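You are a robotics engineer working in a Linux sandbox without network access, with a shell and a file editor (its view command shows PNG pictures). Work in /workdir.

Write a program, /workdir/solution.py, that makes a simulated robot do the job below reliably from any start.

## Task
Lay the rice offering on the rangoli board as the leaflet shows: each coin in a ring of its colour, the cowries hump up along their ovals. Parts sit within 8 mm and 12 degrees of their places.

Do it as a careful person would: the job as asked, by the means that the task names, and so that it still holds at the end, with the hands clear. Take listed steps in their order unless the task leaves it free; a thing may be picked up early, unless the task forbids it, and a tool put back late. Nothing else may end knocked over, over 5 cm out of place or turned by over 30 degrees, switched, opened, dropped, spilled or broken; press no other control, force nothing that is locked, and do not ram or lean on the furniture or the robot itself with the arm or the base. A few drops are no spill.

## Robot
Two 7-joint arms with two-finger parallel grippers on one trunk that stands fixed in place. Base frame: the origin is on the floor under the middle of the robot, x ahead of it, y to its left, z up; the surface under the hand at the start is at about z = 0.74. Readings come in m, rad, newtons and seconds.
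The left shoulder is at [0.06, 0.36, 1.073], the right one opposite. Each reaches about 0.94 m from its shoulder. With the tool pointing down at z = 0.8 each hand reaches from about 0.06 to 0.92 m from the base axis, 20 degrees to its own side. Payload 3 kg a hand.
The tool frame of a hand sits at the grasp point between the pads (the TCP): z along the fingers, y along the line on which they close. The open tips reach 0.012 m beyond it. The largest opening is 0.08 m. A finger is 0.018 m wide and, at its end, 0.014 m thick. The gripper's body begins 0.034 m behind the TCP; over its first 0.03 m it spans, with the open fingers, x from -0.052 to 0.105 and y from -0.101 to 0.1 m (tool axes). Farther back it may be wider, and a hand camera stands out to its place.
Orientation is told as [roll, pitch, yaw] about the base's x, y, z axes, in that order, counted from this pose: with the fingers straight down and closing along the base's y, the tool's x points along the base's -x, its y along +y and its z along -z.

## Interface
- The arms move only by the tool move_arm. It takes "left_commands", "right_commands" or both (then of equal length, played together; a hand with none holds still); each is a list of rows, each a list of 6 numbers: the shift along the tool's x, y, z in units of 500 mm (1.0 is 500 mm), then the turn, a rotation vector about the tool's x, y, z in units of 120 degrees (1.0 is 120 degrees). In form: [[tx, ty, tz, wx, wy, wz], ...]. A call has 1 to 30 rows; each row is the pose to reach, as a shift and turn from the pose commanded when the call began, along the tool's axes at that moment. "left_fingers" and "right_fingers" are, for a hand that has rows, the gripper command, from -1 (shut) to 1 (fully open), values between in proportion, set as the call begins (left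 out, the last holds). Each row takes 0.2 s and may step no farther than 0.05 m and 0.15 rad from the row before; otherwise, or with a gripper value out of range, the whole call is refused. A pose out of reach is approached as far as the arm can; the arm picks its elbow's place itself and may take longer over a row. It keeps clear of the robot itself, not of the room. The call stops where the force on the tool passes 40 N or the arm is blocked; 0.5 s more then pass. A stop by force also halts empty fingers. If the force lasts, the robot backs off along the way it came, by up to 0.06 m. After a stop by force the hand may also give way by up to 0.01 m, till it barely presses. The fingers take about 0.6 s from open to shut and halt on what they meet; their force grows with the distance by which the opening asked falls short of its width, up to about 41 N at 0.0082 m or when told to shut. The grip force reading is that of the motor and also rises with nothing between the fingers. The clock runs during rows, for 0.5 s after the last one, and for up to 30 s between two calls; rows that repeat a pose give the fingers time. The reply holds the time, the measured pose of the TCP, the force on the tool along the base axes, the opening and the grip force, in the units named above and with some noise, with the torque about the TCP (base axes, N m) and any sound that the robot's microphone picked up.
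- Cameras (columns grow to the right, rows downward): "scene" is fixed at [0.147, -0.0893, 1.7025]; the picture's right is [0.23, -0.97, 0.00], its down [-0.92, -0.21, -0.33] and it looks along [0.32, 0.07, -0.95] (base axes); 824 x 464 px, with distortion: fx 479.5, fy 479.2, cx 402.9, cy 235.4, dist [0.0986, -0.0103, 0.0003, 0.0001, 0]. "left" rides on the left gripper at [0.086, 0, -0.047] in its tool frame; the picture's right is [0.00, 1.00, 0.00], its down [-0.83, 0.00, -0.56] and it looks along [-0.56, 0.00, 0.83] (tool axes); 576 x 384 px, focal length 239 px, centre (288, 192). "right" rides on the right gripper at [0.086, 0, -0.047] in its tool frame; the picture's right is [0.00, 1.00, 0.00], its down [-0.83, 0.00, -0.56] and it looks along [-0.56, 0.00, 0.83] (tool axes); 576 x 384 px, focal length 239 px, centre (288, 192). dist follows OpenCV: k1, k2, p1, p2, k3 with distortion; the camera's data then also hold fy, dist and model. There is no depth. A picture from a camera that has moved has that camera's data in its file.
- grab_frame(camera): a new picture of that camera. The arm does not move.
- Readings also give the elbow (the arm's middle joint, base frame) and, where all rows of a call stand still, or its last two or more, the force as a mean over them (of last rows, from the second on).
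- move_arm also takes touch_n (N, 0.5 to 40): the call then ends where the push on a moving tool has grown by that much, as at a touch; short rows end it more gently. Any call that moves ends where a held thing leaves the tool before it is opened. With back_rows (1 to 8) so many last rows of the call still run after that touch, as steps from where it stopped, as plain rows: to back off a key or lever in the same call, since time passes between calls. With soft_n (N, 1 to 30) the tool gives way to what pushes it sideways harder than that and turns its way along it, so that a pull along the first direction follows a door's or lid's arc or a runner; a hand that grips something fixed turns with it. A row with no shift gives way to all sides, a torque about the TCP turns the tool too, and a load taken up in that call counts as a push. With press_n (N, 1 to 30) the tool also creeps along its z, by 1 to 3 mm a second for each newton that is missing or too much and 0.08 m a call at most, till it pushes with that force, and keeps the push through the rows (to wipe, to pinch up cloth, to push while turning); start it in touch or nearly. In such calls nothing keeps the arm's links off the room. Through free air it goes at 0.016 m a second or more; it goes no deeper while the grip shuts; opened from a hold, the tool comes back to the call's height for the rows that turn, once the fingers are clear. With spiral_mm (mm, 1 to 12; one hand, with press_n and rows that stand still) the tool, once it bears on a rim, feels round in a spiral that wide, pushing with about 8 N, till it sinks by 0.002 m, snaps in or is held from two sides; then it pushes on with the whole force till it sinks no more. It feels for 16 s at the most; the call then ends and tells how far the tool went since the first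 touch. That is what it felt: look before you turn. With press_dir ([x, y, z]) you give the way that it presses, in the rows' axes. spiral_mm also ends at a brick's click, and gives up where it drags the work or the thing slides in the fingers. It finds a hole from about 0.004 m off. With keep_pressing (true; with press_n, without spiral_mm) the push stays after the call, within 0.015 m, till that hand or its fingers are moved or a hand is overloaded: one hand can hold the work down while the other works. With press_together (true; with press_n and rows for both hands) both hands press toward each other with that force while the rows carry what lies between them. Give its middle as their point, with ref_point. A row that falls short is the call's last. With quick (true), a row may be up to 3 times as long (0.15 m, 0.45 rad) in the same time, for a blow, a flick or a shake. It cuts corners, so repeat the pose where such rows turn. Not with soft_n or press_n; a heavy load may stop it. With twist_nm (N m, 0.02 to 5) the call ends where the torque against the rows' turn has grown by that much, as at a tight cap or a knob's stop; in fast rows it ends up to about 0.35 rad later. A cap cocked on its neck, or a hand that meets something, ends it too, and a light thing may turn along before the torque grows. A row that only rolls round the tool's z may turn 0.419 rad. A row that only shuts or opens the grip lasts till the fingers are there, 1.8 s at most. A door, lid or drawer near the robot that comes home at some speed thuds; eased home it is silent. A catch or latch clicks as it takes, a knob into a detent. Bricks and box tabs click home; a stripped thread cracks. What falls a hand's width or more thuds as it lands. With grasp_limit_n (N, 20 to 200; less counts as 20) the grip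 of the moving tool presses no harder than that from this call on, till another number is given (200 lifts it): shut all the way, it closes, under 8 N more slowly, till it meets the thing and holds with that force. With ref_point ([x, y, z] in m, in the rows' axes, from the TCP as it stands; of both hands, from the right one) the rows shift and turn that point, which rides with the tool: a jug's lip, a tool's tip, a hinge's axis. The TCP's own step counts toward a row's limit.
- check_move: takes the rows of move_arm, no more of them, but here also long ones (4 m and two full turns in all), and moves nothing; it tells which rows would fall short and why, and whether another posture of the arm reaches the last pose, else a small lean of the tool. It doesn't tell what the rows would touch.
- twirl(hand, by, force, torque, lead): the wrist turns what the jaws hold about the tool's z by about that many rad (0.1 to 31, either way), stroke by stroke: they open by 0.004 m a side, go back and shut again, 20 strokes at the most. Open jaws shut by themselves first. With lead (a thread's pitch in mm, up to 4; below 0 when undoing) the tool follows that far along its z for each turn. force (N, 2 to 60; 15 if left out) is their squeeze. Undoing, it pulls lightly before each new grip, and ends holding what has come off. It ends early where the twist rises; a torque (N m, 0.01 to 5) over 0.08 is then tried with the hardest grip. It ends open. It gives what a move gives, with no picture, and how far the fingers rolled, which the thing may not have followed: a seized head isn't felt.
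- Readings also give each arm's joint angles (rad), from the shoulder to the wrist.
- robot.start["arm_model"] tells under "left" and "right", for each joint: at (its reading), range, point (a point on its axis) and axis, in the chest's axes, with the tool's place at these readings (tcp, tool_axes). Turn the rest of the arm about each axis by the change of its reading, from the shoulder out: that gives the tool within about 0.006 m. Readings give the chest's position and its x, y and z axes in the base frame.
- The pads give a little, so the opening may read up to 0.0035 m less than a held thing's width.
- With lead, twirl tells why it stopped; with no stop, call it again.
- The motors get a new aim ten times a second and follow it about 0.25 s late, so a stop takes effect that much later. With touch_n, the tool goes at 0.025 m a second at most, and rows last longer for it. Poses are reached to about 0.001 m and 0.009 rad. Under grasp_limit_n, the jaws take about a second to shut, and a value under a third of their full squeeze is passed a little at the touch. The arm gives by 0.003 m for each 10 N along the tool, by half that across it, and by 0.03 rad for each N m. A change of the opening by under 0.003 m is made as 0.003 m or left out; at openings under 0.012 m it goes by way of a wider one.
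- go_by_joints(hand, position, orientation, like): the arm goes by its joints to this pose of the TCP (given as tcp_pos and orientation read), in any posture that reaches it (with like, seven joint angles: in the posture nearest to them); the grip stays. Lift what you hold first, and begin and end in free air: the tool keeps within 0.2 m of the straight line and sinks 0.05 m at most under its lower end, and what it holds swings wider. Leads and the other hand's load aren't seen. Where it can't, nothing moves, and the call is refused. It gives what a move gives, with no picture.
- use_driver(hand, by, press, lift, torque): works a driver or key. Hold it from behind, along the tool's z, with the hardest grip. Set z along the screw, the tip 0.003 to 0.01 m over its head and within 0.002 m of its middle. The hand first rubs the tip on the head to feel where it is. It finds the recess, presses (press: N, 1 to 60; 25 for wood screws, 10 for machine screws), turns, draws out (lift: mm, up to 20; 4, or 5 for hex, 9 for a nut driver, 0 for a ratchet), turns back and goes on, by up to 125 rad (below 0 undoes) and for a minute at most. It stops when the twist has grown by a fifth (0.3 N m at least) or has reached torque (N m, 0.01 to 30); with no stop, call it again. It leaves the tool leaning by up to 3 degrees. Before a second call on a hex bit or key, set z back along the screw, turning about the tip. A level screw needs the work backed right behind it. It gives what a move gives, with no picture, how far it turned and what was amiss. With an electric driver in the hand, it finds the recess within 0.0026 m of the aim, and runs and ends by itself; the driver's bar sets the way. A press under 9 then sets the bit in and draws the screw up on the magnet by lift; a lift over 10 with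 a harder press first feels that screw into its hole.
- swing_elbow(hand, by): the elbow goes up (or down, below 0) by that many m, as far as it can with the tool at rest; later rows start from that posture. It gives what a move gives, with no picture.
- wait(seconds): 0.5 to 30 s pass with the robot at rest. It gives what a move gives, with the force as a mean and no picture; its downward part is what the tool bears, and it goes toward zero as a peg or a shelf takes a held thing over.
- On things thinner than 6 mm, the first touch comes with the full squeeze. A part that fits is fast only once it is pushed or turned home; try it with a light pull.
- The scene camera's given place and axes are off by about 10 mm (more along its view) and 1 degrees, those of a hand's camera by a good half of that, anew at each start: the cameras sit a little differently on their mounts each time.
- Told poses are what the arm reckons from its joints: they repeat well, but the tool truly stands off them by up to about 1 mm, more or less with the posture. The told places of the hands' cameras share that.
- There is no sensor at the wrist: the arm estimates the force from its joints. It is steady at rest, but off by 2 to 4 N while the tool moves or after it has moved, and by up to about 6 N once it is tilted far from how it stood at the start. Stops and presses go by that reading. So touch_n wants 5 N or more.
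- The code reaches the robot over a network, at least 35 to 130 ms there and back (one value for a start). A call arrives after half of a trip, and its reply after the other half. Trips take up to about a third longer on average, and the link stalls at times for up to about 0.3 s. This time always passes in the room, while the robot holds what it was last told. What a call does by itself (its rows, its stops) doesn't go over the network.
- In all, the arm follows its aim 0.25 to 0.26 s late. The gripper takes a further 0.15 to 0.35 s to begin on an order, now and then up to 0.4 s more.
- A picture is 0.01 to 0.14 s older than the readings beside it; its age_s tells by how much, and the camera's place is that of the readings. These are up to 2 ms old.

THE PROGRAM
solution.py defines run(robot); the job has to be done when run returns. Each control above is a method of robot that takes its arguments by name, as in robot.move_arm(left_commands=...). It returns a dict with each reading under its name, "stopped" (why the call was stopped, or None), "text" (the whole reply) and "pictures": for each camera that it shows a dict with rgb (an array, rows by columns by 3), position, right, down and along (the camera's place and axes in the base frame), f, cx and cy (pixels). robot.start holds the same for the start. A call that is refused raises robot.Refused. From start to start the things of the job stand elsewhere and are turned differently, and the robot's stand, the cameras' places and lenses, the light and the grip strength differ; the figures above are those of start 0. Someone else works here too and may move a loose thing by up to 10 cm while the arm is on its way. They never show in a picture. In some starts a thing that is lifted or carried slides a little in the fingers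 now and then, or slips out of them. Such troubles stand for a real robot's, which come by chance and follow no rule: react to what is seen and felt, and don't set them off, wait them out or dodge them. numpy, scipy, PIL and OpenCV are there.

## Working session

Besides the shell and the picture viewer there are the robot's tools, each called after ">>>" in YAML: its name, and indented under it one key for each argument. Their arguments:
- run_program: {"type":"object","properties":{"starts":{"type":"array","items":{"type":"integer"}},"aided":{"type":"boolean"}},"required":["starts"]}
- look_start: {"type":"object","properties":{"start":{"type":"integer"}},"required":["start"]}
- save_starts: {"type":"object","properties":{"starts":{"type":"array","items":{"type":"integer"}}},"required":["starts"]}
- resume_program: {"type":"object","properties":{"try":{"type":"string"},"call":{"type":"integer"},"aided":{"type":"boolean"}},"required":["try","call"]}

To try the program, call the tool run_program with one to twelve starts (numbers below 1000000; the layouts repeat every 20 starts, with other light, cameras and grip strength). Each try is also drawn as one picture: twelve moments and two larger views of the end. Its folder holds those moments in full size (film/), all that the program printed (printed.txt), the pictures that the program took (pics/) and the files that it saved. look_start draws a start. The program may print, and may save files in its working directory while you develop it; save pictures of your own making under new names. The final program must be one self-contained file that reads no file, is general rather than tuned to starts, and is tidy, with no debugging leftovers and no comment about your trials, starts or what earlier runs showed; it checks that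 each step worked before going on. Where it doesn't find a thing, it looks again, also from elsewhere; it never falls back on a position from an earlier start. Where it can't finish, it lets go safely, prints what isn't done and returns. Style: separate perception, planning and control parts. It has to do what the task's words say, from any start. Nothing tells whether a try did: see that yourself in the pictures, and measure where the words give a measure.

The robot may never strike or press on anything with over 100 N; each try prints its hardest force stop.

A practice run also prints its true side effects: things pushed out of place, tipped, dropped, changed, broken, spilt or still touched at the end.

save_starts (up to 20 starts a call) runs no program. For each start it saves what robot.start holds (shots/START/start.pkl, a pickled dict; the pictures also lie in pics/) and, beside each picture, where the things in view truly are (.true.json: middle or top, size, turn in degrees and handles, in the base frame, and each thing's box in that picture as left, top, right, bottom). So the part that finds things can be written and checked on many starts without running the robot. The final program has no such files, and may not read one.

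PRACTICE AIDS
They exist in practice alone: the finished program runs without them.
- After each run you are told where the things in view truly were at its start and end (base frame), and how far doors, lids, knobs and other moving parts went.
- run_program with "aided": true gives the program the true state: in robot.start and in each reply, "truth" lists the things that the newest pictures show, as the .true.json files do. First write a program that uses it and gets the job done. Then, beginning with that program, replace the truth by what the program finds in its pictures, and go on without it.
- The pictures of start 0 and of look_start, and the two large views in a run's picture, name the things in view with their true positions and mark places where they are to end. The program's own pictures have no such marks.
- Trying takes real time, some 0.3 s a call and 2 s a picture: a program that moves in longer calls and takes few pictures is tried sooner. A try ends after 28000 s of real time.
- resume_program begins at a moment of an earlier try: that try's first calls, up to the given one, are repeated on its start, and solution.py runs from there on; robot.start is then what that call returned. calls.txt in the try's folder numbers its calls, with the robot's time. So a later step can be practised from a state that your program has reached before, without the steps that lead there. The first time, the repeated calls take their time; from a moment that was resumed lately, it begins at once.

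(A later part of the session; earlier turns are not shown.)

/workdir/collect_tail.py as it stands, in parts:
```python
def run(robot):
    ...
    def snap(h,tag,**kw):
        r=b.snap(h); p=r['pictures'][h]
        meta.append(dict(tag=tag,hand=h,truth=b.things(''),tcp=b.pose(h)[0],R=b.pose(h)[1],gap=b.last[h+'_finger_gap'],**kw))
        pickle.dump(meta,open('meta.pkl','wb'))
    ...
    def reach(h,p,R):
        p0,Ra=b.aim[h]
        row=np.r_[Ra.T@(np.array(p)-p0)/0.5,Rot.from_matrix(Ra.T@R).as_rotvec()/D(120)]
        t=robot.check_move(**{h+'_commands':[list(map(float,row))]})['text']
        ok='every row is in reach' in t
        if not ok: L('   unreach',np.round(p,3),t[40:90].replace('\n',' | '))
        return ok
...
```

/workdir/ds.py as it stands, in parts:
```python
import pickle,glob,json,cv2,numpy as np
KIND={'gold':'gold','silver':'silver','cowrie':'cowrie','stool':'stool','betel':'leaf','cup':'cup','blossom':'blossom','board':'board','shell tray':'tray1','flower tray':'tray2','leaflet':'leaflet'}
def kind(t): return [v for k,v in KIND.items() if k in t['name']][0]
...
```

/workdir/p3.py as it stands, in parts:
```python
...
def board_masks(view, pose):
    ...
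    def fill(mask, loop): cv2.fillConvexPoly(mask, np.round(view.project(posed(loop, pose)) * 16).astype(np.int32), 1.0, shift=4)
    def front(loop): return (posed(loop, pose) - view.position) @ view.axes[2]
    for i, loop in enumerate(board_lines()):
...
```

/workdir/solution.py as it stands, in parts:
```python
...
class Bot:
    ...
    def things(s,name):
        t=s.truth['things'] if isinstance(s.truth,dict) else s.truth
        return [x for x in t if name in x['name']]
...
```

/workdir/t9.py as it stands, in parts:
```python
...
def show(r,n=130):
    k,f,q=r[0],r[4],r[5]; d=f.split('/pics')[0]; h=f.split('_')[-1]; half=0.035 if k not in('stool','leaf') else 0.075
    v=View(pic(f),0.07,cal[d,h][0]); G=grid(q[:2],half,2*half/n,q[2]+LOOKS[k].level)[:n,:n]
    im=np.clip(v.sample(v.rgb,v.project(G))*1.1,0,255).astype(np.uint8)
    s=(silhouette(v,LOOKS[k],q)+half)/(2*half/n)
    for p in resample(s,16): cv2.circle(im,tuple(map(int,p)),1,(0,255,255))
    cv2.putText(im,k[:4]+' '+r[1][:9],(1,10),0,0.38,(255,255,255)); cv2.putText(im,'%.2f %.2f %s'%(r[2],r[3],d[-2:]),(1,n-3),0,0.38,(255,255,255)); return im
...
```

```bash
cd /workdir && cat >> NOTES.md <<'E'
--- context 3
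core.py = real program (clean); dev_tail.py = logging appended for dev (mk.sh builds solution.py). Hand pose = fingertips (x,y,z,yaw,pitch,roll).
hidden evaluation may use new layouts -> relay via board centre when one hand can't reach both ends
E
cat > core.py <<'E'
"""Lay the rice offering on the rangoli board.

Perception finds the board, the trays and the parts in the pictures of the hand cameras. Planning
chooses grasps and heights that keep the hands off everything else. Control drives the arms.
The class Offering works through the leaflet's steps with them and checks every step.

Lengths are in m and angles in rad, in the base frame. A thing's pose is (x, y, z, yaw) with z at its
underside (the board's: at its top). A hand's pose is (x, y, z, yaw, pitch, roll) at its fingertips.
"""
import heapq
import itertools
from dataclasses import dataclass, field

import cv2
import numpy as np
from scipy.optimize import least_squares
from scipy.spatial.transform import Rotation

MM = 1e-3
DEG = np.pi / 180

# ======================================================================================= the job

TABLE_ABOUT = 0.74
BOARD_HALF, BOARD_THICK = 125 * MM, 20 * MM
RING_AT, OVAL_AT = 93.6 * MM, 99.6 * MM
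TRAY_FLOOR, TRAY_WALL = 5 * MM, 5.5 * MM


@dataclass(frozen=True)
class Size:
    """A box with rounded upright edges: half length, half width, corner radius, height."""
    length: float
    width: float
    radius: float
    height: float


SIZES = {kind: Size(*np.multiply(size, MM)) for kind, size in {
    "gold coin": (16, 16, 16, 3), "silver coin": (16, 16, 16, 3), "cowrie": (16, 11.5, 11, 17),
    "stool": (45, 28, 0, 30), "leaf": (60, 30, 30, 2), "cup": (20, 20, 20, 29), "blossom": (13, 13, 13, 16),
    "shell tray": (85, 125, 12, 14), "flower tray": (95, 125, 12, 17)}.items()}
COINS = ("gold coin", "silver coin")
TRAYS = ("shell tray", "flower tray")
# The turn after which a part lies as before; 0 for round parts.
SYMMETRY = {"cowrie": np.pi, "stool": np.pi, "leaf": 2 * np.pi}
# Thin parts are offered on rests in the trays: the rest's size and its shift along the part.
RESTS = {"gold coin": (Size(11 * MM, 11 * MM, 11 * MM, 9 * MM), 0.0),
         "silver coin": (Size(11 * MM, 11 * MM, 11 * MM, 9 * MM), 0.0),
         "leaf": (Size(31 * MM, 14 * MM, 0.0, 12 * MM), -11 * MM)}


@dataclass(frozen=True)
class Place:
    """Where a part belongs, in the board's frame: x toward the silver rings, y to the left of that."""
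    name: str
    kind: str
    x: float
    y: float
    z: float = 0.0
    yaw: float = 0.0


ON_STOOL = SIZES["stool"].height
ON_LEAF = ON_STOOL + SIZES["leaf"].height
LEAFLET_STEPS = (
    Place("far gold coin", "gold coin", -RING_AT, RING_AT),
    Place("near gold coin", "gold coin", -RING_AT, -RING_AT),
    Place("far silver coin", "silver coin", RING_AT, RING_AT),
    Place("near silver coin", "silver coin", RING_AT, -RING_AT),
    Place("far cowrie", "cowrie", 0, OVAL_AT),
    Place("cowrie on the silver side", "cowrie", OVAL_AT, 0, yaw=np.pi / 2),
    Place("cowrie on the gold side", "cowrie", -OVAL_AT, 0, yaw=np.pi / 2),
    Place("near cowrie", "cowrie", 0, -OVAL_AT),
    Place("stool", "stool", 0, 0),
    Place("leaf", "leaf", 5 * MM, 0, ON_STOOL),
    Place("cup", "cup", 0, 0, ON_LEAF),
    Place("blossom at the leaf's tip", "blossom", 38 * MM, 0, ON_LEAF),
    Place("blossom at the leaf's base", "blossom", -38 * MM, 0, ON_LEAF),
)
AIMED_FIT = (3.5 * MM, 6 * DEG)      # a part that lies farther off is set right
ALLOWED_FIT = (7 * MM, 10.5 * DEG)   # the task's limits, less the error of measuring


# ====================================================================================== geometry

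def turn2(angle):
    c, s = np.cos(angle), np.sin(angle)
    return np.array([[c, -s], [s, c]])


def heading(angle):
    return np.array([np.cos(angle), np.sin(angle)])


def wrap(angle, period=2 * np.pi):
    return (angle + period / 2) % period - period / 2


def apart(a, b):
    """Horizontal distance between two poses or points."""
    return np.hypot(a[0] - b[0], a[1] - b[1])


def oval(a, b, count):
    t = np.arange(count) * 2 * np.pi / count
    return np.c_[a * np.cos(t), b * np.sin(t)]


def box(a, b):
    return np.array([[a, b], [-a, b], [-a, -b], [a, -b]])


def rounded_box(size):
    corners = box(size.length - size.radius, size.width - size.radius)
    return np.vstack([oval(size.radius, size.radius, 16) + corner for corner in corners])


def normals(loop):
    d = np.roll(loop, -1, 0) - np.roll(loop, 1, 0)
    return np.c_[d[:, 1], -d[:, 0]] / np.linalg.norm(d, axis=1, keepdims=True)


def resample(polygon, count):
    closed = np.vstack([polygon, polygon[:1]])
    way = np.r_[0, np.cumsum(np.linalg.norm(np.diff(closed, axis=0), axis=1))]
    t = (np.arange(count) + 0.5) * way[-1] / count
    return np.c_[np.interp(t, way, closed[:, 0]), np.interp(t, way, closed[:, 1])]


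def posed(points, pose):
    """Points (n by 2 or 3) of a thing's own frame in the base frame."""
    z = points[:, 2] if points.shape[1] == 3 else np.zeros(len(points))
    return np.c_[points[:, :2] @ turn2(pose[3]).T + pose[:2], z + pose[2]]


def at_height(pose, z):
    return np.r_[pose[:2], z, pose[3:]]


def misfit(kind, pose, goal):
    """By what distance and angle a part's pose differs from its goal."""
    angle = abs(wrap(pose[3] - goal[3], SYMMETRY[kind])) if kind in SYMMETRY else 0.0
    return np.array([np.linalg.norm(pose[:3] - goal[:3]), angle])


FINGERTIP = 12 * MM                           # beyond the TCP
CAMERA_PLACE = np.array([0.086, 0, -0.047])   # in the tool frame
CAMERA_AXES = np.array([[0, 1, 0], [-0.8275, 0, -0.5614], [-0.5614, 0, 0.8275]])
# Sections of a finger: height over its tip, half width, thickness.
FINGER = np.array([[0, 9, 14], [20, 13, 24], [48, 15, 42]]) * MM


def hand_pose(xy, z, yaw=0.0, pitch=0.0):
    return np.array([xy[0], xy[1], z, yaw, pitch, 0.0])


def tool_axes(pose):
    return Rotation.from_euler("xyz", pose[:2:-1]).as_matrix() @ np.diag([-1.0, 1.0, -1.0])


def camera_at(xy, z, yaw=0.0, pitch=0.0):
    """The hand pose that brings the hand's camera to a point."""
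    pose = hand_pose(xy, z, yaw, pitch)
    pose[:3] += tool_axes(pose) @ ([0, 0, FINGERTIP] - CAMERA_PLACE)
    return pose


def way_between(start, end, step, turn):
    """Hand poses on the straight way to end, with a soft start and stop."""
    change = end - start
    count = int(1.25 * max(np.linalg.norm(change[:3]) / step, np.abs(change[3:]).sum() / turn)) + 1
    t = np.arange(1, count + 1) / count
    return start + np.outer(t - np.sin(2 * np.pi * t) / (8 * np.pi), change)


# ==================================================================================== perception

class View:
    """A hand camera's picture, with the camera's place corrected by its calibrated mount."""

    def __init__(self, picture, gap, mount):
        self.told_position = np.array(picture["position"], float)
        self.told_axes = np.array([picture[name] for name in ("right", "down", "along")], float)
        self.lens = np.array([[picture["f"], 0, picture["cx"]], [0, picture["f"], picture["cy"]], [0, 0, 1.0]])
        self.rgb = cv2.GaussianBlur(np.asarray(picture["rgb"], np.float32), (0, 0), 0.7)
        self.set_mount(mount)
        self.clear = self.finger_mask(gap, 3 * MM)
        self.colour = self.on_board = self.paint = None

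    def set_mount(self, mount):
        self.position = self.told_position + mount[:3] @ self.told_axes
        self.axes = Rotation.from_rotvec(mount[3:]).as_matrix() @ self.told_axes

    def project(self, points):
        p = (points - self.position) @ (self.lens @ self.axes).T
        return p[..., :2] / np.maximum(p[..., 2:], MM)

    def on_plane(self, pixels, z):
        rays = np.c_[pixels, np.ones(len(pixels))] @ np.linalg.inv(self.lens @ self.axes).T
        return self.position + rays * ((z - self.position[2]) / rays[:, 2])[:, None]

    def sample(self, image, points):
        """An image's values where the points (rows by columns by 3) show."""
        pixels = self.project(points).astype(np.float32)
        return cv2.remap(image, pixels[..., 0], pixels[..., 1], cv2.INTER_LINEAR)

    def draw(self, mask, points, value):
        if ((points - self.position) @ self.axes[2]).min() > 10 * MM:
            cv2.fillConvexPoly(mask, cv2.convexHull(np.round(self.project(points) * 16).astype(np.int32)), value, shift=4)

    def finger_mask(self, gap, margin):
        """One where the fingers do not cover the picture."""
        mask = np.ones(self.rgb.shape[:2], np.float32)
        tool = self.told_axes.T @ CAMERA_AXES
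        for side in (-1, 1):
            corners = np.array([[x * (half + margin), side * (gap / 2 + y), FINGERTIP - (rise or -margin)]
                                for rise, half, thick in FINGER for x in (-1, 1) for y in (-margin, thick + margin)])
            self.draw(mask, self.told_position + (corners - CAMERA_PLACE) @ tool.T, 0.0)
        return mask

    def prepare(self, white, board):
        """Add colours relative to the board's white paint, and masks of the board and of its rings."""
        log = np.log((self.rgb + 6) / (np.float32(white) + 6))
        self.colour = np.dstack([log[..., 0] - log[..., 1], log[..., 1] - log[..., 2], log.mean(2)])
        self.on_board, self.paint = np.zeros((2,) + self.rgb.shape[:2], np.float32)
        tile = BOARD_HALF / 5
        for middle in itertools.product(np.arange(-4, 5, 2) * tile, repeat=2):
            self.draw(self.on_board, posed(box(tile, tile) + middle, board), 1.0)
        for ring in RINGS:
            inner, outer = (posed(ring + side * normals(ring), board) for side in (-3 * MM, 3 * MM))
            for i in range(len(ring)):
                self.draw(self.paint, np.array([inner[i - 1], outer[i - 1], outer[i], inner[i]]), 1.0)
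        return self


def grid(centre, half, step, z):
    ticks = np.arange(-round(half / step), round(half / step) + 1) * step
    x, y = np.meshgrid(ticks + centre[0], ticks + centre[1])
    return np.dstack([x, y, np.full_like(x, z)])


# ---- the board: its painted border, rings and ovals are the landmarks

QUARTERS = [turn2(quarter * np.pi / 2).T for quarter in range(4)]
RINGS = [(oval(19.4 * MM, 19.4 * MM, 20) + RING_AT) @ quarter for quarter in QUARTERS]
OVALS = [(oval(20 * MM, 15.7 * MM, 20) + [0, OVAL_AT]) @ quarter for quarter in QUARTERS]
LINES = [resample(box(120.2 * MM, 120.2 * MM), 96)] + RINGS + OVALS
WHITE_SPOTS = np.array([[x, side * y] for x in (-18, -9, 0, 9, 18) for y in (34, 38, 42) for side in (-1, 1)]) * MM


def spot_board(view, centre, half, heights, yaws):
    """Score and rough pose of the board near centre, from its magenta field and pale lines."""
    step, middle = 2.5 * MM, 76
    red, green, blue = np.moveaxis(np.log(view.rgb + 6), 2, 0)
    magenta = np.clip(np.minimum(blue - green + 0.05, red - green - 0.5) * 5, -1, 1) * view.clear
    grounds = [grid(centre, half + middle * step, step, z) for z in heights]
    images = [view.sample(magenta, ground) for ground in grounds]
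    best = (-np.inf, None)
    for yaw in yaws:
        outer, inner, *lines = (np.round((loop @ turn2(yaw).T / step + middle) * 16).astype(np.int32)
                                for loop in [box(134 * MM, 134 * MM), box(BOARD_HALF, BOARD_HALF)] + LINES)
        template = np.zeros((2 * middle + 1,) * 2, np.float32)
        cv2.fillConvexPoly(template, outer, -1.0, shift=4)
        cv2.fillConvexPoly(template, inner, 0.35, shift=4)
        cv2.polylines(template, lines, True, -1.0, shift=4)
        template /= np.abs(template).sum()
        for ground, image in zip(grounds, images):
            _, score, _, (column, row) = cv2.minMaxLoc(cv2.matchTemplate(image, template, cv2.TM_CCORR))
            if score > best[0]:
                best = (score, np.r_[ground[row + middle, column + middle], yaw])
    return best


@dataclass
class Trace:
    """Points of the board's lines, their normals, the pixels where they show, and how many were in view."""
    points: np.ndarray
    across: np.ndarray
    pixels: np.ndarray
    in_view: int

    def errors(self, view, board):
        """How far, in mm, the lines show from where this pose of the board puts them."""
        seen = (view.on_plane(self.pixels, board[2])[:, :2] - board[:2]) @ turn2(board[3])
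        return ((seen - self.points) * self.across).sum(1) / MM


def trace_lines(view, board, reach):
    points, across = np.vstack(LINES), np.vstack([normals(loop) for loop in LINES])
    offsets = np.arange(-reach, reach + 0.1 * MM, 0.25 * MM)

    def probes(shift):
        flat = points[:, None] + across[:, None] * (offsets + shift)[:, None]
        return posed(flat.reshape(-1, 2), board).reshape(len(points), -1, 3)

    green = np.log(view.rgb[..., 1] + 20)
    before, on, after = (view.sample(green, probes(shift)) for shift in (-3.2 * MM, 0, 3.2 * MM))
    ridge = on - np.maximum(before, after)
    peak = ridge.argmax(1)
    visible = view.sample(view.clear, probes(0)).min(1) > 0.99
    good = visible & (ridge.max(1) > 0.12) & (peak > 0) & (peak < len(offsets) - 1)
    return Trace(points[good], across[good], view.project(probes(0)[good, peak[good]]), visible.sum())


def fit_board(view, board, z_spread=0.01 * MM):
    """The board's exact pose in one view, and the share of its lines in view that agree with it."""
    spread = np.array([10 * MM, 10 * MM, z_spread, 5 * DEG])
    for reach in (5 * MM, 3 * MM, 2 * MM):
        trace = trace_lines(view, board, reach)
        board = board + least_squares(lambda change: np.r_[trace.errors(view, board + change), change / spread],
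                                      np.zeros(4), loss="cauchy", f_scale=0.7, x_scale=spread).x
    return board, np.sum(np.abs(trace.errors(view, board)) < 1) / max(trace.in_view, 1)


def calibrate(views, boards, z):
    """The camera's mount (shift, turn) and the board's pose that explain several views together."""
    traces = [trace_lines(view, board, 2.5 * MM) for view, board in zip(views, boards)]
    spread = np.r_[[5 * MM] * 3, [0.6 * DEG] * 3]

    def errors(x):
        for view in views:
            view.set_mount(x[:6])
        board = np.insert(x[6:], 2, z)
        return np.concatenate([trace.errors(view, board) for view, trace in zip(views, traces)] + [x[:6] / spread])

    x = np.r_[np.zeros(6), np.mean(boards, 0)[[0, 1, 3]]]
    for _ in range(2):
        x = least_squares(errors, x, loss="soft_l1", f_scale=0.5, x_scale=np.r_[spread, 5 * MM, 5 * MM, DEG]).x
        errors(x)
        traces = [trace_lines(view, np.insert(x[6:], 2, z), 2 * MM) for view in views]
    return x[:6], np.insert(x[6:], 2, z)


def paint_colour(views, board, spots):
    return np.median([np.median(view.sample(view.rgb, posed(spots, board)[None])[0], 0) for view in views], 0)


def orient_board(views, board):
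    """The board's pose turned by quarters so that the gold rings lie toward its -x."""
    colours = [paint_colour(views, board, ring) + 6 for ring in RINGS]
    yellow = np.array([np.log(green / blue) for _, green, blue in colours])
    quarter = np.argmax(np.roll(yellow, -1) + np.roll(yellow, -2))
    return np.r_[board[:3], board[3] + quarter * np.pi / 2]


# ---- the parts and trays: matched by colour and outline

def solid(*sections):
    """Points of a body given as horizontal sections (height, outline), in mm."""
    return np.vstack([np.c_[outline, np.full(len(outline), z)] for z, outline in sections]) * MM


def mirrored(half):
    """Points of a body that is symmetric in y, from those of one half, in mm."""
    return np.vstack([half, np.multiply(half, [1, -1, 1])]) * MM


@dataclass(frozen=True)
class Look:
    """How a thing shows: the points of its visible body, the height at which it is matched, its
    colours, those of what lies round it, and the least score at which it counts as seen."""
    shape: np.ndarray
    level: float
    colours: tuple
    rivals: tuple
    least: float


# Middle and spread of (log red/green, log green/blue, log brightness) against the board's white paint.
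PALETTE = {
    "gold": ((0.20, 1.04, -0.7), (0.07, 0.16, 0.6)),
    "glare": ((0.05, 0.60, 0.15), (0.08, 0.25, 0.12)),
    "brass": ((0.23, 0.68, -0.9), (0.06, 0.08, 0.6)),
    "shell": ((0.14, 0.54, -0.4), (0.06, 0.08, 0.5)),
    "tray": ((0.215, 0.41, -0.6), (0.04, 0.06, 0.6)),
    "table": ((0.33, 0.25, -0.9), (0.08, 0.10, 0.6)),
    "magenta": ((0.90, -0.35, -1.1), (0.25, 0.20, 0.6)),
    "leaf": ((-0.55, 0.80, -1.2), (0.20, 0.30, 0.6)),
    "petal": ((0.01, 0.06, -1.1), (0.06, 0.08, 0.35)),
    "silver": ((0.00, 0.01, -0.25), (0.06, 0.07, 0.35)),
    "rice": ((0.03, 0.11, -0.2), (0.06, 0.07, 0.35)),
}
GROUNDS = ("tray", "table", "magenta", "leaf")
COIN_SHAPE = solid((0.5, oval(16, 16, 32)), (3, oval(16, 16, 32)))
COWRIE_SHAPE = mirrored([(16, 1, 4), (12.4, 6, 2.5), (8, 9.5, 5.5), (-5.6, 11.8, 4), (-10, 10.3, 5.5), (-13, 7, 2.5),
                         (-15.8, 2.5, 5), (15, 1.6, 1.4), (6, 9, 1), (-8, 10, 1), (-14.3, 3, 1), (-6.6, 9, 9.6),
                         (-12, 0.4, 11), (-3, 3, 16.5), (3, 3, 15), (14.6, 0, 8)])
LEAF_SHAPE = mirrored([(60, 0.6, -3), (47, 8.3, 1), (35, 15, 2), (20, 21.7, 2), (3.5, 26.5, 2), (-19.5, 29.3, 2),
                       (-32.5, 30, 2), (-42, 29, 2), (-50.7, 24, 2), (-56, 17.6, 2), (-57, 10.5, 2)])
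CUP_SHAPE = solid((21.5, oval(18.6, 18.6, 32)), (26, oval(10, 10, 12)))
BLOSSOM_SHAPE = solid((1.5, oval(9, 9, 16)), (6, oval(12.5, 12.5, 24)), (12, oval(10, 10, 16)), (15, oval(4, 4, 8)))
LOOKS = {
    "gold coin": Look(COIN_SHAPE, 2 * MM, ("gold", "glare"), GROUNDS + ("brass", "shell", "silver"), 0.6),
    "silver coin": Look(COIN_SHAPE, 2 * MM, ("silver",), GROUNDS + ("petal", "shell"), 0.6),
    "cowrie": Look(COWRIE_SHAPE, 6 * MM, ("shell",), GROUNDS + ("gold", "rice", "petal"), 0.55),
    "stool": Look(solid((30, box(44.3, 27.6))), 30 * MM, ("brass", "glare"), GROUNDS + ("rice", "petal"), 0.7),
    "leaf": Look(LEAF_SHAPE, 2 * MM, ("leaf",), GROUNDS[:3] + ("brass", "gold", "rice", "petal", "shell"), 0.7),
    "cup": Look(CUP_SHAPE, 21.5 * MM, ("rice",), GROUNDS + ("petal", "brass", "shell"), 0.7),
    "blossom": Look(BLOSSOM_SHAPE, 8 * MM, ("petal",), GROUNDS + ("rice", "silver", "brass"), 0.45),
    "shell tray": Look(solid((14, rounded_box(SIZES["shell tray"]) / MM)), 14 * MM,
                       ("tray", "shell", "gold", "silver"), ("table", "magenta"), 0.6),
    "flower tray": Look(solid((17, rounded_box(SIZES["flower tray"]) / MM)), 17 * MM,
                        ("tray", "shell", "brass", "leaf"), ("table", "magenta"), 0.6),
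}


@dataclass(eq=False)
class Thing:
    kind: str
    pose: np.ndarray
    score: float = 0.0

    @property
    def seen(self):
        return self.score >= LOOKS[self.kind].least


def likeness(colour, kind, on_board):
    """From 0 to 1, how much each colour is the thing's own rather than that of its surroundings."""
    def distance(names):
        return np.min([np.linalg.norm((colour - np.float32(PALETTE[name][0])) / np.float32(PALETTE[name][1]), axis=-1)
                       for name in names], 0)

    look = LOOKS[kind]
    own, other = distance(look.colours), distance(look.rivals)
    if kind == "cowrie":   # its shaded side has the colour of the trays, which is no rival on the board
        own = np.where(on_board, np.minimum(own, distance(["tray"])), own)
        other = np.where(on_board, distance(set(look.rivals) - {"tray", "table"}), other)
    return np.clip(0.5 + (np.minimum(other, 4.0) - own) / 2.4, 0, 1).astype(np.float32)


def edge_field(colour, step):
    """Direction of the colour edges as a double-angle vector, about one long on a clear edge."""
    smooth = cv2.GaussianBlur(colour * np.float32([2, 2, 1]), (0, 0), max(0.6, 0.6 * MM / step))
    gx, gy = (cv2.Sobel(smooth, -1, *order, scale=MM / step / 8) for order in ((1, 0), (0, 1)))
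    xx, yy, xy = (gx * gx).sum(2), (gy * gy).sum(2), (gx * gy).sum(2)
    energy = xx + yy
    norm = 0.5 * energy + cv2.GaussianBlur(energy, (0, 0), max(1.5, 2 * MM / step)) + (0.035 * min(1, MM / step)) ** 2
    return np.dstack([(xx - yy) / norm, 2 * xy / norm])


def cast(view, points, z):
    """Where points fall on the plane at height z, along the camera's rays."""
    scale = (z - view.position[2]) / (points[..., 2:] - view.position[2])
    return view.position[:2] + (points[..., :2] - view.position[:2]) * scale


def relevel(view, kind, pose, z):
    """The pose at height z in which a thing shows at the same spot of the picture."""
    level = LOOKS[kind].level
    return np.r_[cast(view, pose[:3] + [0, 0, level], z + level), z, pose[3]]


def templates(outline, size, band):
    """Weights for a thing's colour (inside against around) and for the edges along its outline."""
    inside = np.zeros((2 * size + 1,) * 2, np.uint8)
    cv2.fillConvexPoly(inside, np.round((outline + size) * 16).astype(np.int32), 255, cv2.LINE_AA, 4)
    inside = inside.astype(np.float32) / 255
    around = cv2.dilate(inside, cv2.getStructuringElement(cv2.MORPH_ELLIPSE, (2 * band + 1,) * 2)) - inside
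    loop = resample(outline + size, 240)
    nx, ny = normals(loop).T
    rim = np.zeros(inside.shape + (2,), np.float32)
    np.add.at(rim, tuple(np.round(loop[:, ::-1]).astype(int).T), np.c_[nx * nx - ny * ny, 2 * nx * ny] / len(loop))
    return np.dstack([inside / inside.sum(), -around / around.sum()]), rim


def score_maps(view, kind, centre, half, step, yaws):
    """Agreement in colour and in outline for every yaw and every spot within half of centre; the spots."""
    look = LOOKS[kind]
    z = centre[2] + look.level
    shadows = [cast(view, posed(look.shape, np.r_[centre[:3], yaw]), z) - centre[:2] for yaw in yaws]
    outlines = [cv2.convexHull(np.float32(shadow / step))[:, 0] for shadow in shadows]
    band = max(3, round(3 * MM / step))
    size = int(max(np.abs(outline).max() for outline in outlines)) + band + 2
    ground = grid(centre, (round(half / step) + size) * step, step, z)
    colour = view.sample(view.colour, ground)
    known = np.float32(cv2.erode(view.sample(view.clear, ground), np.ones((5, 5))) > 0.99)
    like = 0.3 + (likeness(colour, kind, view.sample(view.on_board, ground) > 0.5) - 0.3) * known
    paint = view.sample(view.paint, ground) * (kind in COINS)   # a ring has the colour of its coin
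    like = np.dstack([np.minimum(like, 1 - 0.4 * paint), like * (1 - paint)])
    edges = edge_field(colour, step) * (known * (1 - paint))[..., None]
    maps = np.array([[cv2.matchTemplate(image, weights, cv2.TM_CCORR)
                      for image, weights in zip((like, edges), templates(outline, size, band))] for outline in outlines])
    return maps[:, 0], maps[:, 1], ground[size:-size, size:-size, :2]


def look_period(kind):
    """The turn after which a thing looks the same; 0 for round things."""
    return {"cowrie": 2 * np.pi, **dict.fromkeys(TRAYS, np.pi)}.get(kind, SYMMETRY.get(kind, 0))


def fit_thing(view, kind, guess, half):
    """The best match for a thing within half of a guessed pose, at that pose's height."""
    large = SIZES[kind].length > 30 * MM
    turn, fine_turn = (4 * DEG, 1 * DEG) if large else (9 * DEG, 1.5 * DEG)
    sweep = 16 * DEG if large else np.pi
    pose = guess
    for half, step, sweep, turn in ((half, (1.5 if large else 1) * MM, sweep, turn), (2.5 * MM, 0.5 * MM, turn, fine_turn)):
        turns = round(sweep / turn) if look_period(kind) else 0
        yaws = pose[3] + turn * np.arange(-turns, turns + 1)
        fill, rim, spots = score_maps(view, kind, pose, half, step, yaws)
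        total = 0.5 * fill + rim
        best = np.unravel_index(total.argmax(), total.shape)
        pose = np.r_[spots[best[1:]], pose[2], yaws[best[0]]]
    weight = np.maximum(total - total[best] + 0.05, 0)
    weight /= weight.sum()
    pose = np.r_[np.tensordot(weight.sum(0), spots), pose[2], weight.sum((1, 2)) @ yaws]
    return Thing(kind, pose, fill[best] + 0.5 * rim[best])


def candidates(view, kind, centre, half, count):
    """Rough poses of the spots within half of centre that look most like a thing."""
    length = SIZES[kind].length
    step, turn = (2 * MM, 30 * DEG) if length < 30 * MM else (3 * MM, 8 * DEG)
    yaws = np.arange(0, look_period(kind) or turn, turn)
    fill, rim, spots = score_maps(view, kind, centre, half, step, yaws)
    total = fill + 0.5 * rim
    best, best_yaw = total.max(0), yaws[total.argmax(0)]
    for _ in range(count):
        i = np.unravel_index(best.argmax(), best.shape)
        if best[i] < 0.3:
            return
        yield np.r_[spots[i], centre[2], best_yaw[i]]
        best[np.linalg.norm(spots - spots[i], axis=2) < max(15 * MM, 0.7 * length)] = 0


def triangulate(views, things):
    """The height at which two views of a part agree, and by how much they then still differ."""
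    z = things[0].pose[2]
    low, high = (np.subtract(*(relevel(view, thing.kind, thing.pose, level)[:2] for view, thing in zip(views, things)))
                 for level in (z, z + MM))
    slope = high - low
    rise = -(low @ slope) / (slope @ slope)
    return z + rise * MM, np.linalg.norm(low + rise * slope)


# ---- what is known of the table

@dataclass
class Block:
    """An upright body; with a wall, only its rim."""
    pose: np.ndarray
    size: Size
    wall: float = 0.0

    @property
    def top(self):
        return self.pose[2] + self.size.height

    def distance(self, xy):
        """Horizontal distance of points from the body, below 0 inside."""
        size = self.size
        q = np.abs((xy - self.pose[:2]) @ turn2(self.pose[3])) - [size.length, size.width] + size.radius
        d = np.linalg.norm(np.maximum(q, 0), axis=-1) + np.minimum(q.max(-1), 0) - size.radius
        return np.maximum(d, -d - self.wall) if self.wall else d


def block_of(thing):
    return Block(thing.pose, SIZES[thing.kind])


def overlap(a, b):
    """Whether two things would take up the same room."""
    return (abs(a.pose[2] - b.pose[2]) < 20 * MM and {a.kind, b.kind} not in ({"leaf", "cup"}, {"leaf", "blossom"})
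            and min(block_of(a).distance(b.pose[:2]), block_of(b).distance(a.pose[:2])) < 3 * MM)


@dataclass
class Scene:
    board: np.ndarray
    trays: list = field(default_factory=list)
    rests: list = field(default_factory=list)
    loose: list = field(default_factory=list)     # parts that are still to be laid
    laid: dict = field(default_factory=dict)      # Place: part
    doubts: list = field(default_factory=list)    # parts that a close look did not bear out

    LEAFLET_FOOT, LEAFLET_HALF, LEAFLET_LEAN = 148 * MM, 270 * MM, 30 * DEG   # its room behind the board's middle

    def __post_init__(self):
        self.leaflet = self.board[:2] + [self.LEAFLET_FOOT, 0]

    @property
    def table(self):
        return self.board[2] - BOARD_THICK

    def goal(self, place):
        return np.r_[posed(np.array([[place.x, place.y, place.z]]), self.board)[0], self.board[3] + place.yaw]

    def supports(self):
        """The bodies on which a part may lie."""
        blocks = [Block(at_height(self.board, self.table), Size(BOARD_HALF, BOARD_HALF, 0, BOARD_THICK))]
        for tray in self.trays:
            size = SIZES[tray.kind]
            blocks.append(Block(tray.pose, Size(size.length, size.width, size.radius, TRAY_FLOOR)))
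        return blocks + self.rests + [block_of(part) for part in self.laid.values() if part.kind in ("stool", "leaf")]

    def obstacles(self, without=None):
        rims = [Block(tray.pose, SIZES[tray.kind], TRAY_WALL) for tray in self.trays]
        parts = [block_of(part) for part in self.loose + list(self.laid.values()) if part is not without]
        return self.supports() + rims + parts

    def levels(self, xy):
        """Heights of all that may carry a part at this spot."""
        return [self.table] + [block.top for block in self.supports() if block.distance(xy) < 0]

    def settle(self, view, kind, pose):
        """A pose from one view, moved along the camera's ray to the first support that it meets."""
        for z in sorted({block.top for block in self.supports()}, reverse=True):
            moved = relevel(view, kind, pose, z)
            if z in self.levels(moved[:2]):
                return moved
        return relevel(view, kind, pose, self.table)

    def survey(self, view):
        """Bring the trays and the loose parts below the camera up to date."""
        centre, half = np.r_[view.position[:2] + [50 * MM, 0], self.table + 15 * MM], 200 * MM
        new_tray = self.find_tray(view, centre)
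        found = self.find_parts(view, centre, half)
        if new_tray:
            self.add_rests(view, new_tray, found)
            found = self.find_parts(view, centre, half)

        def in_sight(part):
            rim = posed(oval(20 * MM, 20 * MM, 8), part.pose)[None]
            return np.abs(part.pose[:2] - centre[:2]).max() < half - 20 * MM and view.sample(view.clear, rim).min() > 0.99

        self.loose = found + [part for part in self.loose
                              if not in_sight(part) and not any(overlap(part, other) for other in found)]

    def find_tray(self, view, centre):
        """Note the tray below the camera, and return it if it was not known to stand there."""
        fits = [fit_thing(view, kind, pose, 6 * MM) for kind in TRAYS
                for pose in candidates(view, kind, at_height(centre, self.table), 120 * MM, 1)]
        tray = max(fits, key=lambda fit: fit.score, default=None)
        if tray is None or not tray.seen or any(apart(tray.pose, known.pose) < 15 * MM for known in self.trays):
            return None
        self.trays = [tray] + [known for known in self.trays if apart(tray.pose, known.pose) > 150 * MM]
        return tray

    def add_rests(self, view, tray, parts):
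        inside = block_of(tray).distance
        self.rests = [rest for rest in self.rests if inside(rest.pose[:2]) > 0]
        for part in parts:
            if part.kind in RESTS and inside(part.pose[:2]) < 0:
                size, shift = RESTS[part.kind]
                pose = relevel(view, part.kind, part.pose, self.table + TRAY_FLOOR + size.height)
                pose[:3] += np.r_[shift * heading(pose[3]), -size.height]
                self.rests.append(Block(pose, size))

    def find_parts(self, view, centre, half):
        wanted = [place.kind for place in LEAFLET_STEPS if place not in self.laid]
        fits = [fit_thing(view, kind, self.settle(view, kind, pose), 5 * MM) for kind in dict.fromkeys(wanted)
                for pose in candidates(view, kind, centre, half, 2 * [place.kind for place in LEAFLET_STEPS].count(kind) + 1)
                if pose[0] < self.leaflet[0] or abs(pose[1] - self.leaflet[1]) > self.LEAFLET_HALF]
        found = []
        for fit in sorted(fits, key=lambda fit: -fit.score):
            if fit.seen and not any(overlap(fit, other) for other in found + list(self.laid.values())):
                found.append(fit)
        return found

    def part_for(self, place):
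        """Of the most credible loose parts of its kind, the one nearest to the place; or None."""
        def credit(part):
            return part.score - 0.3 * sum(doubt.kind == part.kind and apart(doubt.pose, part.pose) < 12 * MM
                                          for doubt in self.doubts)

        wanted = sum(other.kind == place.kind and other not in self.laid for other in LEAFLET_STEPS)
        parts = sorted((part for part in self.loose if part.kind == place.kind and credit(part) > 0), key=credit)
        return min(parts[-wanted:], key=lambda part: apart(part.pose, self.goal(place)), default=None)

    def move_board(self, board):
        """The board stands elsewhere: what lies on it has gone along."""
        for part in self.laid.values():
            own = (part.pose[:2] - self.board[:2]) @ turn2(self.board[3])
            part.pose = np.r_[posed(own[None], board)[0, :2], part.pose[2], part.pose[3] + board[3] - self.board[3]]
        self.board = board


# ====================================================================================== planning

@dataclass(frozen=True)
class Grip:
    """A way to hold a part. turn: the hand's yaw against the part's (None: any). depth: the fingertips'
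    height over the part's underside, and slack how much higher they may stay. shift: along the part."""
    width: float
    depth: float
    slack: float
    turn: float = None
    shift: float = 0.0
    cost: float = 0.0
    soft: bool = False


COIN_GRIP = Grip(31 * MM, -1.5 * MM, 2.2 * MM)
GRIPS = {
    "gold coin": [COIN_GRIP],
    "silver coin": [COIN_GRIP],
    "cowrie": [Grip(21.3 * MM, 1.5 * MM, 3 * MM, turn=0.0), Grip(30.6 * MM, 1.5 * MM, 2 * MM, turn=np.pi / 2, cost=3)],
    "stool": [Grip(55.8 * MM, 17 * MM, 8 * MM, turn=0.0)],
    "leaf": [Grip(58.5 * MM, -3.5 * MM, 4.2 * MM, turn=0.0, shift=shift * MM, cost=cost)
             for shift, cost in ((-20, 0), (-32, 2), (-10, 4))],
    "cup": [Grip(39.2 * MM, 9 * MM, 8 * MM)],
    "blossom": [Grip(26 * MM, 1.5 * MM, 3 * MM, soft=True)],
}
SHOULDERS = {"left": (0.06, 0.36), "right": (0.06, -0.36)}
EASY_REACH, FULL_REACH, WRIST = 0.785, 0.83, 0.21   # horizontally from shoulder to wrist; wrist over fingertips
YAW_RANGE = (-185 * DEG, 112 * DEG)
LEANS = np.array([0, -6, -12, -18]) * DEG
RELEASE = 10 * MM                                    # by how much the fingers open to let go
BLOCKED = 100                                        # cost of a grasp for which no room is seen


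def hand_body(width, gap):
    """Points of the hand's underside about its fingertips, with the fingers anywhere from width to gap."""
    def ticks(low, high, step):
        return np.linspace(low, high, int((high - low) / step) + 2)

    points = [(x, y, -46 * MM) for x in ticks(-52 * MM, 105 * MM, 12 * MM) for y in ticks(-0.101, 0.101, 12 * MM)]
    for rise in np.array([0, 5, 10, 20, 33]) * MM:
        half, thick = (np.interp(rise + 2 * MM, FINGER[:, 0], FINGER[:, i]) for i in (1, 2))
        points += [(x, side * y, -rise) for x in ticks(-half, half, 4.5 * MM)
                   for y in ticks(width / 2, gap / 2 + thick, 4.5 * MM) for side in (-1, 1)]
    return np.array(points)


def lowest(scene, body, poses, margin, without=None):
    """The least fingertip height at which the body keeps a sideways margin from all things at these poses."""
    cloud = np.vstack([body @ tool_axes(pose).T + [pose[0], pose[1], 0] for pose in poses])
    behind = cloud[:, :2] - scene.leaflet
    on_leaflet = np.abs(behind[:, 1]) < scene.LEAFLET_HALF + margin
    ground = scene.table + np.maximum(behind[:, 0] + margin, 0) / np.tan(scene.LEAFLET_LEAN) * on_leaflet
    for block in scene.obstacles(without):
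        ground = np.where(block.distance(cloud[:, :2]) < margin, np.maximum(ground, block.top), ground)
    return (ground - cloud[:, 2]).max()


def passing_height(scene, body, start, end, without=None):
    """The fingertip height at which the hand and its load pass safely from start to end."""
    return lowest(scene, body, [start, *way_between(start, end, 15 * MM, 0.2)], 10 * MM, without) + 18 * MM


@dataclass
class Transfer:
    """One hand's way of taking a part to a goal pose."""
    side: str
    grip: Grip
    opening: float
    pick: np.ndarray
    put: np.ndarray
    goal: np.ndarray
    cost: float
    touch_down: bool = False


def holding_poses(part, goal, grip):
    """Yaw of the hand at the part and at the goal, with the cost of that choice."""
    period = SYMMETRY.get(part.kind, np.pi / 4)
    least_turn = wrap(goal[3] - part.pose[3], period)
    if grip.turn is None:
        yaws = np.arange(-12, 8) * 15 * DEG
    else:
        yaws = wrap(part.pose[3] + grip.turn, np.pi) + np.array([-np.pi, 0, np.pi])
    for yaw, turn in itertools.product(yaws, least_turn + period * np.arange(-4, 5)):
        if YAW_RANGE[0] < min(yaw, yaw + turn) and max(yaw, yaw + turn) < YAW_RANGE[1]:
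            easy = np.pi / 2 if grip.soft or part.kind == "leaf" else 0.0
            yield yaw, yaw + turn, abs(turn) + 0.5 * abs(yaw + turn - easy)


def outline_transfers(part, goal, cost):
    """All ways to take a part to a goal that seem within reach, before obstacles are considered."""
    for grip in GRIPS[part.kind]:
        for (pick_yaw, put_yaw, turn_cost), lean in itertools.product(holding_poses(part, goal, grip), LEANS):
            part_yaw = part.pose[3] + put_yaw - pick_yaw
            pick = hand_pose(part.pose[:2] + grip.shift * heading(part.pose[3]), part.pose[2] + grip.depth, pick_yaw, lean)
            put = hand_pose(goal[:2] + grip.shift * heading(part_yaw), goal[2] + grip.depth, put_yaw, lean)
            for side, shoulder in SHOULDERS.items():
                reach = max(apart(pose[:2] + WRIST * np.sin(lean) * heading(pose[3]), shoulder) for pose in (pick, put))
                effort = cost + grip.cost + turn_cost - lean / (3 * DEG) + reach + max(reach - EASY_REACH, 0) / (3 * MM)
                if reach < FULL_REACH:
                    for play, play_cost in ((14.5 * MM, 0), (8 * MM, 4)):
                        yield Transfer(side, grip, grip.width + play, pick.copy(), put.copy(),
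                                       np.r_[goal[:3], part_yaw], effort + play_cost)


def fit_in(scene, part, transfer):
    """Raise the fingertips as far as what lies round the part demands, and add the cost of tight room."""
    grip = transfer.grip

    def room(pose, gap, highest):
        body, cost = hand_body(grip.width, gap), 0
        for margin, tighter in ((4 * MM, 3), (2 * MM, 8), (0.5 * MM, BLOCKED)):
            floor = lowest(scene, body, [pose], margin, without=part) + 0.4 * MM
            if floor < highest:
                return floor, cost
            cost += tighter
        return -np.inf, cost + (floor - highest) / MM

    floor, pick_cost = room(transfer.pick, transfer.opening, transfer.pick[2] + grip.slack - 9 * MM * np.sin(transfer.pick[4]))
    rise = max(floor - transfer.pick[2], 0)
    transfer.touch_down = rise > 0 and grip.depth < 0
    transfer.pick[2] += rise
    transfer.put[2] += rise
    floor, put_cost = room(transfer.put, grip.width + RELEASE, transfer.put[2] + 5.5 * MM)
    transfer.put[2] = max(transfer.put[2], floor, transfer.goal[2] + 0.4 * MM)
    transfer.cost += pick_cost + put_cost


def plan_transfers(scene, part, place, setbacks):
    """Transfers toward a place, the best first. While the board's middle is free, a part may be set down
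    there for another grip or for the other hand. setbacks are hand poses at which a grasp has failed."""
    goal = scene.goal(place)
    options = list(outline_transfers(part, goal, 0))
    if place.kind in COINS + ("cowrie",) and apart(part.pose, scene.board) > 20 * MM and not any(
            other.kind == "stool" for other in scene.laid):
        options += outline_transfers(part, np.r_[scene.board[:3], goal[3]], 30)
    for option in options:
        option.cost += 12 * sum(apart(pose, option.pick) < 8 * MM and abs(wrap(pose[3] - option.pick[3], np.pi)) < 25 * DEG
                                for pose in setbacks)
    queue = [(option.cost, i, False) for i, option in enumerate(options)]
    heapq.heapify(queue)
    while queue:
        _, i, fitted = heapq.heappop(queue)
        if fitted:
            yield options[i]
        else:
            fit_in(scene, part, options[i])
            heapq.heappush(queue, (options[i].cost, i, True))


def loaded_body(part, transfer):
    """Points of the hand together with the underside of the part that it holds."""
    size = SIZES[part.kind]
    underside = posed(np.vstack([rounded_box(size), grid((0, 0), size.length, 8 * MM, 0)[..., :2].reshape(-1, 2)
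                                 * [0.7, 0.7 * size.width / size.length]]), part.pose)
    load = (underside - transfer.pick[:3]) @ tool_axes(transfer.pick)
    return np.vstack([hand_body(transfer.grip.width, transfer.grip.width), load])


def survey_pose(scene, xy):
    return camera_at(np.add(xy, [-70 * MM, 0]), scene.board[2] + 0.27, 0, 20 * DEG)


def calibration_poses(scene, sign):
    """Views of the board from different sides and heights; the last looks down beside it."""
    middle, z = scene.board[:2], scene.board[2]
    poses = [camera_at(middle - back * heading(yaw), z + height, yaw)
             for yaw, back, height in ((0, 0.125, 0.26), (-sign * 80 * DEG, 0.11, 0.22), (sign * 45 * DEG, 0.11, 0.17))]
    return poses + [survey_pose(scene, middle + [0, sign * 0.26])]


def look_down_pose(scene, part, yaw):
    """The hand pose in which the camera looks nearly straight down on a part."""
    size, angle = SIZES[part.kind], yaw - part.pose[3]
    back = 18 * MM + max(size.length * abs(np.cos(angle)), size.width * abs(np.sin(angle)))
    return camera_at(part.pose[:2] - back * heading(yaw), max(scene.board[2] - 5 * MM, part.pose[2]) + 137 * MM, yaw)


# ======================================================================================= control

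class Arm:
    ROWS_PER_CALL = 22

    def __init__(self, robot, side):
        self.robot, self.side = robot, side
        self.mount, self.white = np.zeros(6), None
        self.read(robot.start)

    def read(self, reply):
        roll, pitch, yaw = reply[f"{self.side}_orientation"]
        self.pose = np.r_[reply[f"{self.side}_tcp_pos"], wrap(yaw + 45 * DEG) - 45 * DEG, pitch, roll]
        self.pose[:3] += FINGERTIP * tool_axes(self.pose)[:, 2]
        self.gap = reply[f"{self.side}_finger_gap"]
        self.squeeze = reply[f"{self.side}_grip_force"]
        self.push = reply[f"{self.side}_contact_force"][2]
        self.stopped = reply.get("stopped")

    @property
    def dropped(self):
        return "left the tool" in (self.stopped or "")

    def rows(self, poses):
        here, rows = tool_axes(self.pose), []
        for pose in poses:
            there = tool_axes(pose)
            shift = here.T @ (pose[:3] - self.pose[:3] - FINGERTIP * (there[:, 2] - here[:, 2]))
            rows.append(np.r_[shift / 0.5, Rotation.from_matrix(here.T @ there).as_rotvec() / (120 * DEG)].tolist())
        return rows

    def send(self, rows, gap=None, **options):
        options[f"{self.side}_commands"] = rows
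        if gap is not None:
            options[f"{self.side}_fingers"] = float(np.clip(gap / 0.04 - 1, -1, 1))
        self.read(self.robot.move_arm(**options))

    def move(self, pose, step=40 * MM, gap=None, **options):
        """Go straight to a pose; True if nothing stopped the hand."""
        way = way_between(self.pose, pose, step, 0.13)
        for first in range(0, len(way), self.ROWS_PER_CALL):
            if first and np.linalg.norm(self.pose[:3] - way[first - 1, :3]) > 8 * MM:
                return False
            self.send(self.rows(way[first:first + self.ROWS_PER_CALL]), gap, **options)
            if self.stopped:
                return False
        return True

    def is_at(self, pose):
        return np.linalg.norm(self.pose[:3] - pose[:3]) < 2.5 * MM and abs(self.pose[3] - pose[3]) < 3 * DEG

    def reaches(self, *poses):
        legs = zip((self.pose, *poses), poses)
        way = np.vstack([way_between(start, end, 0.3, 1.0) for start, end in legs])
        return "every row is in reach" in self.robot.check_move(**{f"{self.side}_commands": self.rows(way)})["text"]

    def feel_down(self, pose, step=2.5 * MM):
        """Sink slowly to a pose, but no farther than to a touch; True if there was one."""
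        free = self.push
        for _ in range(4):
            before = self.pose[2]
            if self.move(pose, step, touch_n=6) or not self.stopped or self.dropped:
                return False
            if self.push - free > 4 or before - self.pose[2] < 0.7 * MM:
                break
        return True

    def set_gap(self, gap, limit=20, rows=1):
        self.send([[0.0] * 6] * rows, gap, grasp_limit_n=limit)

    def open_to(self, gap):
        for _ in range(3):
            if self.gap < gap - 3 * MM:
                self.set_gap(gap)

    def grasp(self, grip):
        """Close on a part; True if the fingers then hold something of its width."""
        if grip.soft:
            return any(self.pinch(grip.width, spare) for spare in (1.6 * MM, 1.3 * MM))
        self.set_gap(0)
        return self.holds(grip)

    def holds(self, grip):
        return not self.dropped and abs(self.gap - grip.width) < 3.5 * MM

    def pinch(self, width, spare):
        """Hold a soft part without driving the jaws into it. They reach an opening only to about a
        millimetre, so they are set anew until they stand just clear of it, then closed by their least step."""
        aim = ask = width + spare
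        for attempt in range(16):
            self.open_to(width + (7 + 4 * (attempt * 0.618 % 1)) * MM)
            self.set_gap(ask, limit=200 if attempt % 3 == 0 else 20, rows=3)
            if -0.35 * MM < self.gap - aim < (0.35 + 0.03 * attempt) * MM:
                self.set_gap(self.gap - 2.7 * MM, rows=4)
                return self.squeeze > 0.3
            ask = np.clip(ask + 0.6 * (aim - self.gap), aim - 0.4 * MM, aim + 0.6 * MM)
        return False

    def view(self):
        return View(self.robot.grab_frame(camera=self.side)["pictures"][self.side], self.gap, self.mount)


# ========================================================================= the job, step by step

class Unfinished(Exception):
    """The job cannot go on."""


class Offering:
    ATTEMPTS = 10
    LOOK_GAP = 70 * MM
    TRAVEL_HEIGHT = 75 * MM   # of the empty hand's fingertips over the board

    def __init__(self, robot):
        self.arms = {side: Arm(robot, side) for side in ("right", "left")}
        self.arm = self.scene = self.held = None
        self.setbacks = []

    def do_all(self):
        self.get_bearings()
        for place in LEAFLET_STEPS:
            self.lay(place)
        for _ in range(2):
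            disturbed = self.review()
            if not disturbed:
                return
            for place in disturbed:
                self.scene.loose.append(self.scene.laid.pop(place))
                self.lay(place)

    def missing(self):
        return [place.name for place in LEAFLET_STEPS if self.scene is None or place not in self.scene.laid]

    # ---- getting about

    def travel(self, pose, gap=LOOK_GAP, low=False):
        """Take the empty hand up, across and down to a pose, or to as near above it as is safe."""
        arm, level = self.arm, 0.0
        if self.scene:
            level = passing_height(self.scene, hand_body(0, max(gap, arm.gap)), arm.pose, pose)
            if not low:
                level = max(level, self.scene.board[2] + self.TRAVEL_HEIGHT)
        if arm.pose[2] < level - 3 * MM:
            arm.move(at_height(arm.pose, level), 25 * MM)
        return arm.move(at_height(pose, max(pose[2], level)), gap=gap)

    def park(self):
        self.travel(hand_pose((0.42, np.sign(SHOULDERS[self.arm.side][1]) * 0.45), TABLE_ABOUT + 0.25))

    def use(self, side):
        """Go on with this hand, with the other one out of its way."""
        if self.arm is not self.arms[side]:
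            self.arm = next(arm for arm in self.arms.values() if arm.side != side)
            self.park()
            self.arm = self.arms[side]

    def use_nearer(self, xy):
        distance = {side: apart(xy, shoulder) for side, shoulder in SHOULDERS.items()}
        if distance[self.arm.side] > min(distance.values()) + 0.1:
            self.use(min(distance, key=distance.get))

    def look(self):
        return self.arm.view().prepare(self.arm.white, self.scene.board)

    def survey(self, xy):
        self.use_nearer(xy)
        self.travel(survey_pose(self.scene, xy), gap=0.08)
        self.scene.survey(self.look())

    # ---- finding the board and calibrating the cameras on it

    def get_bearings(self):
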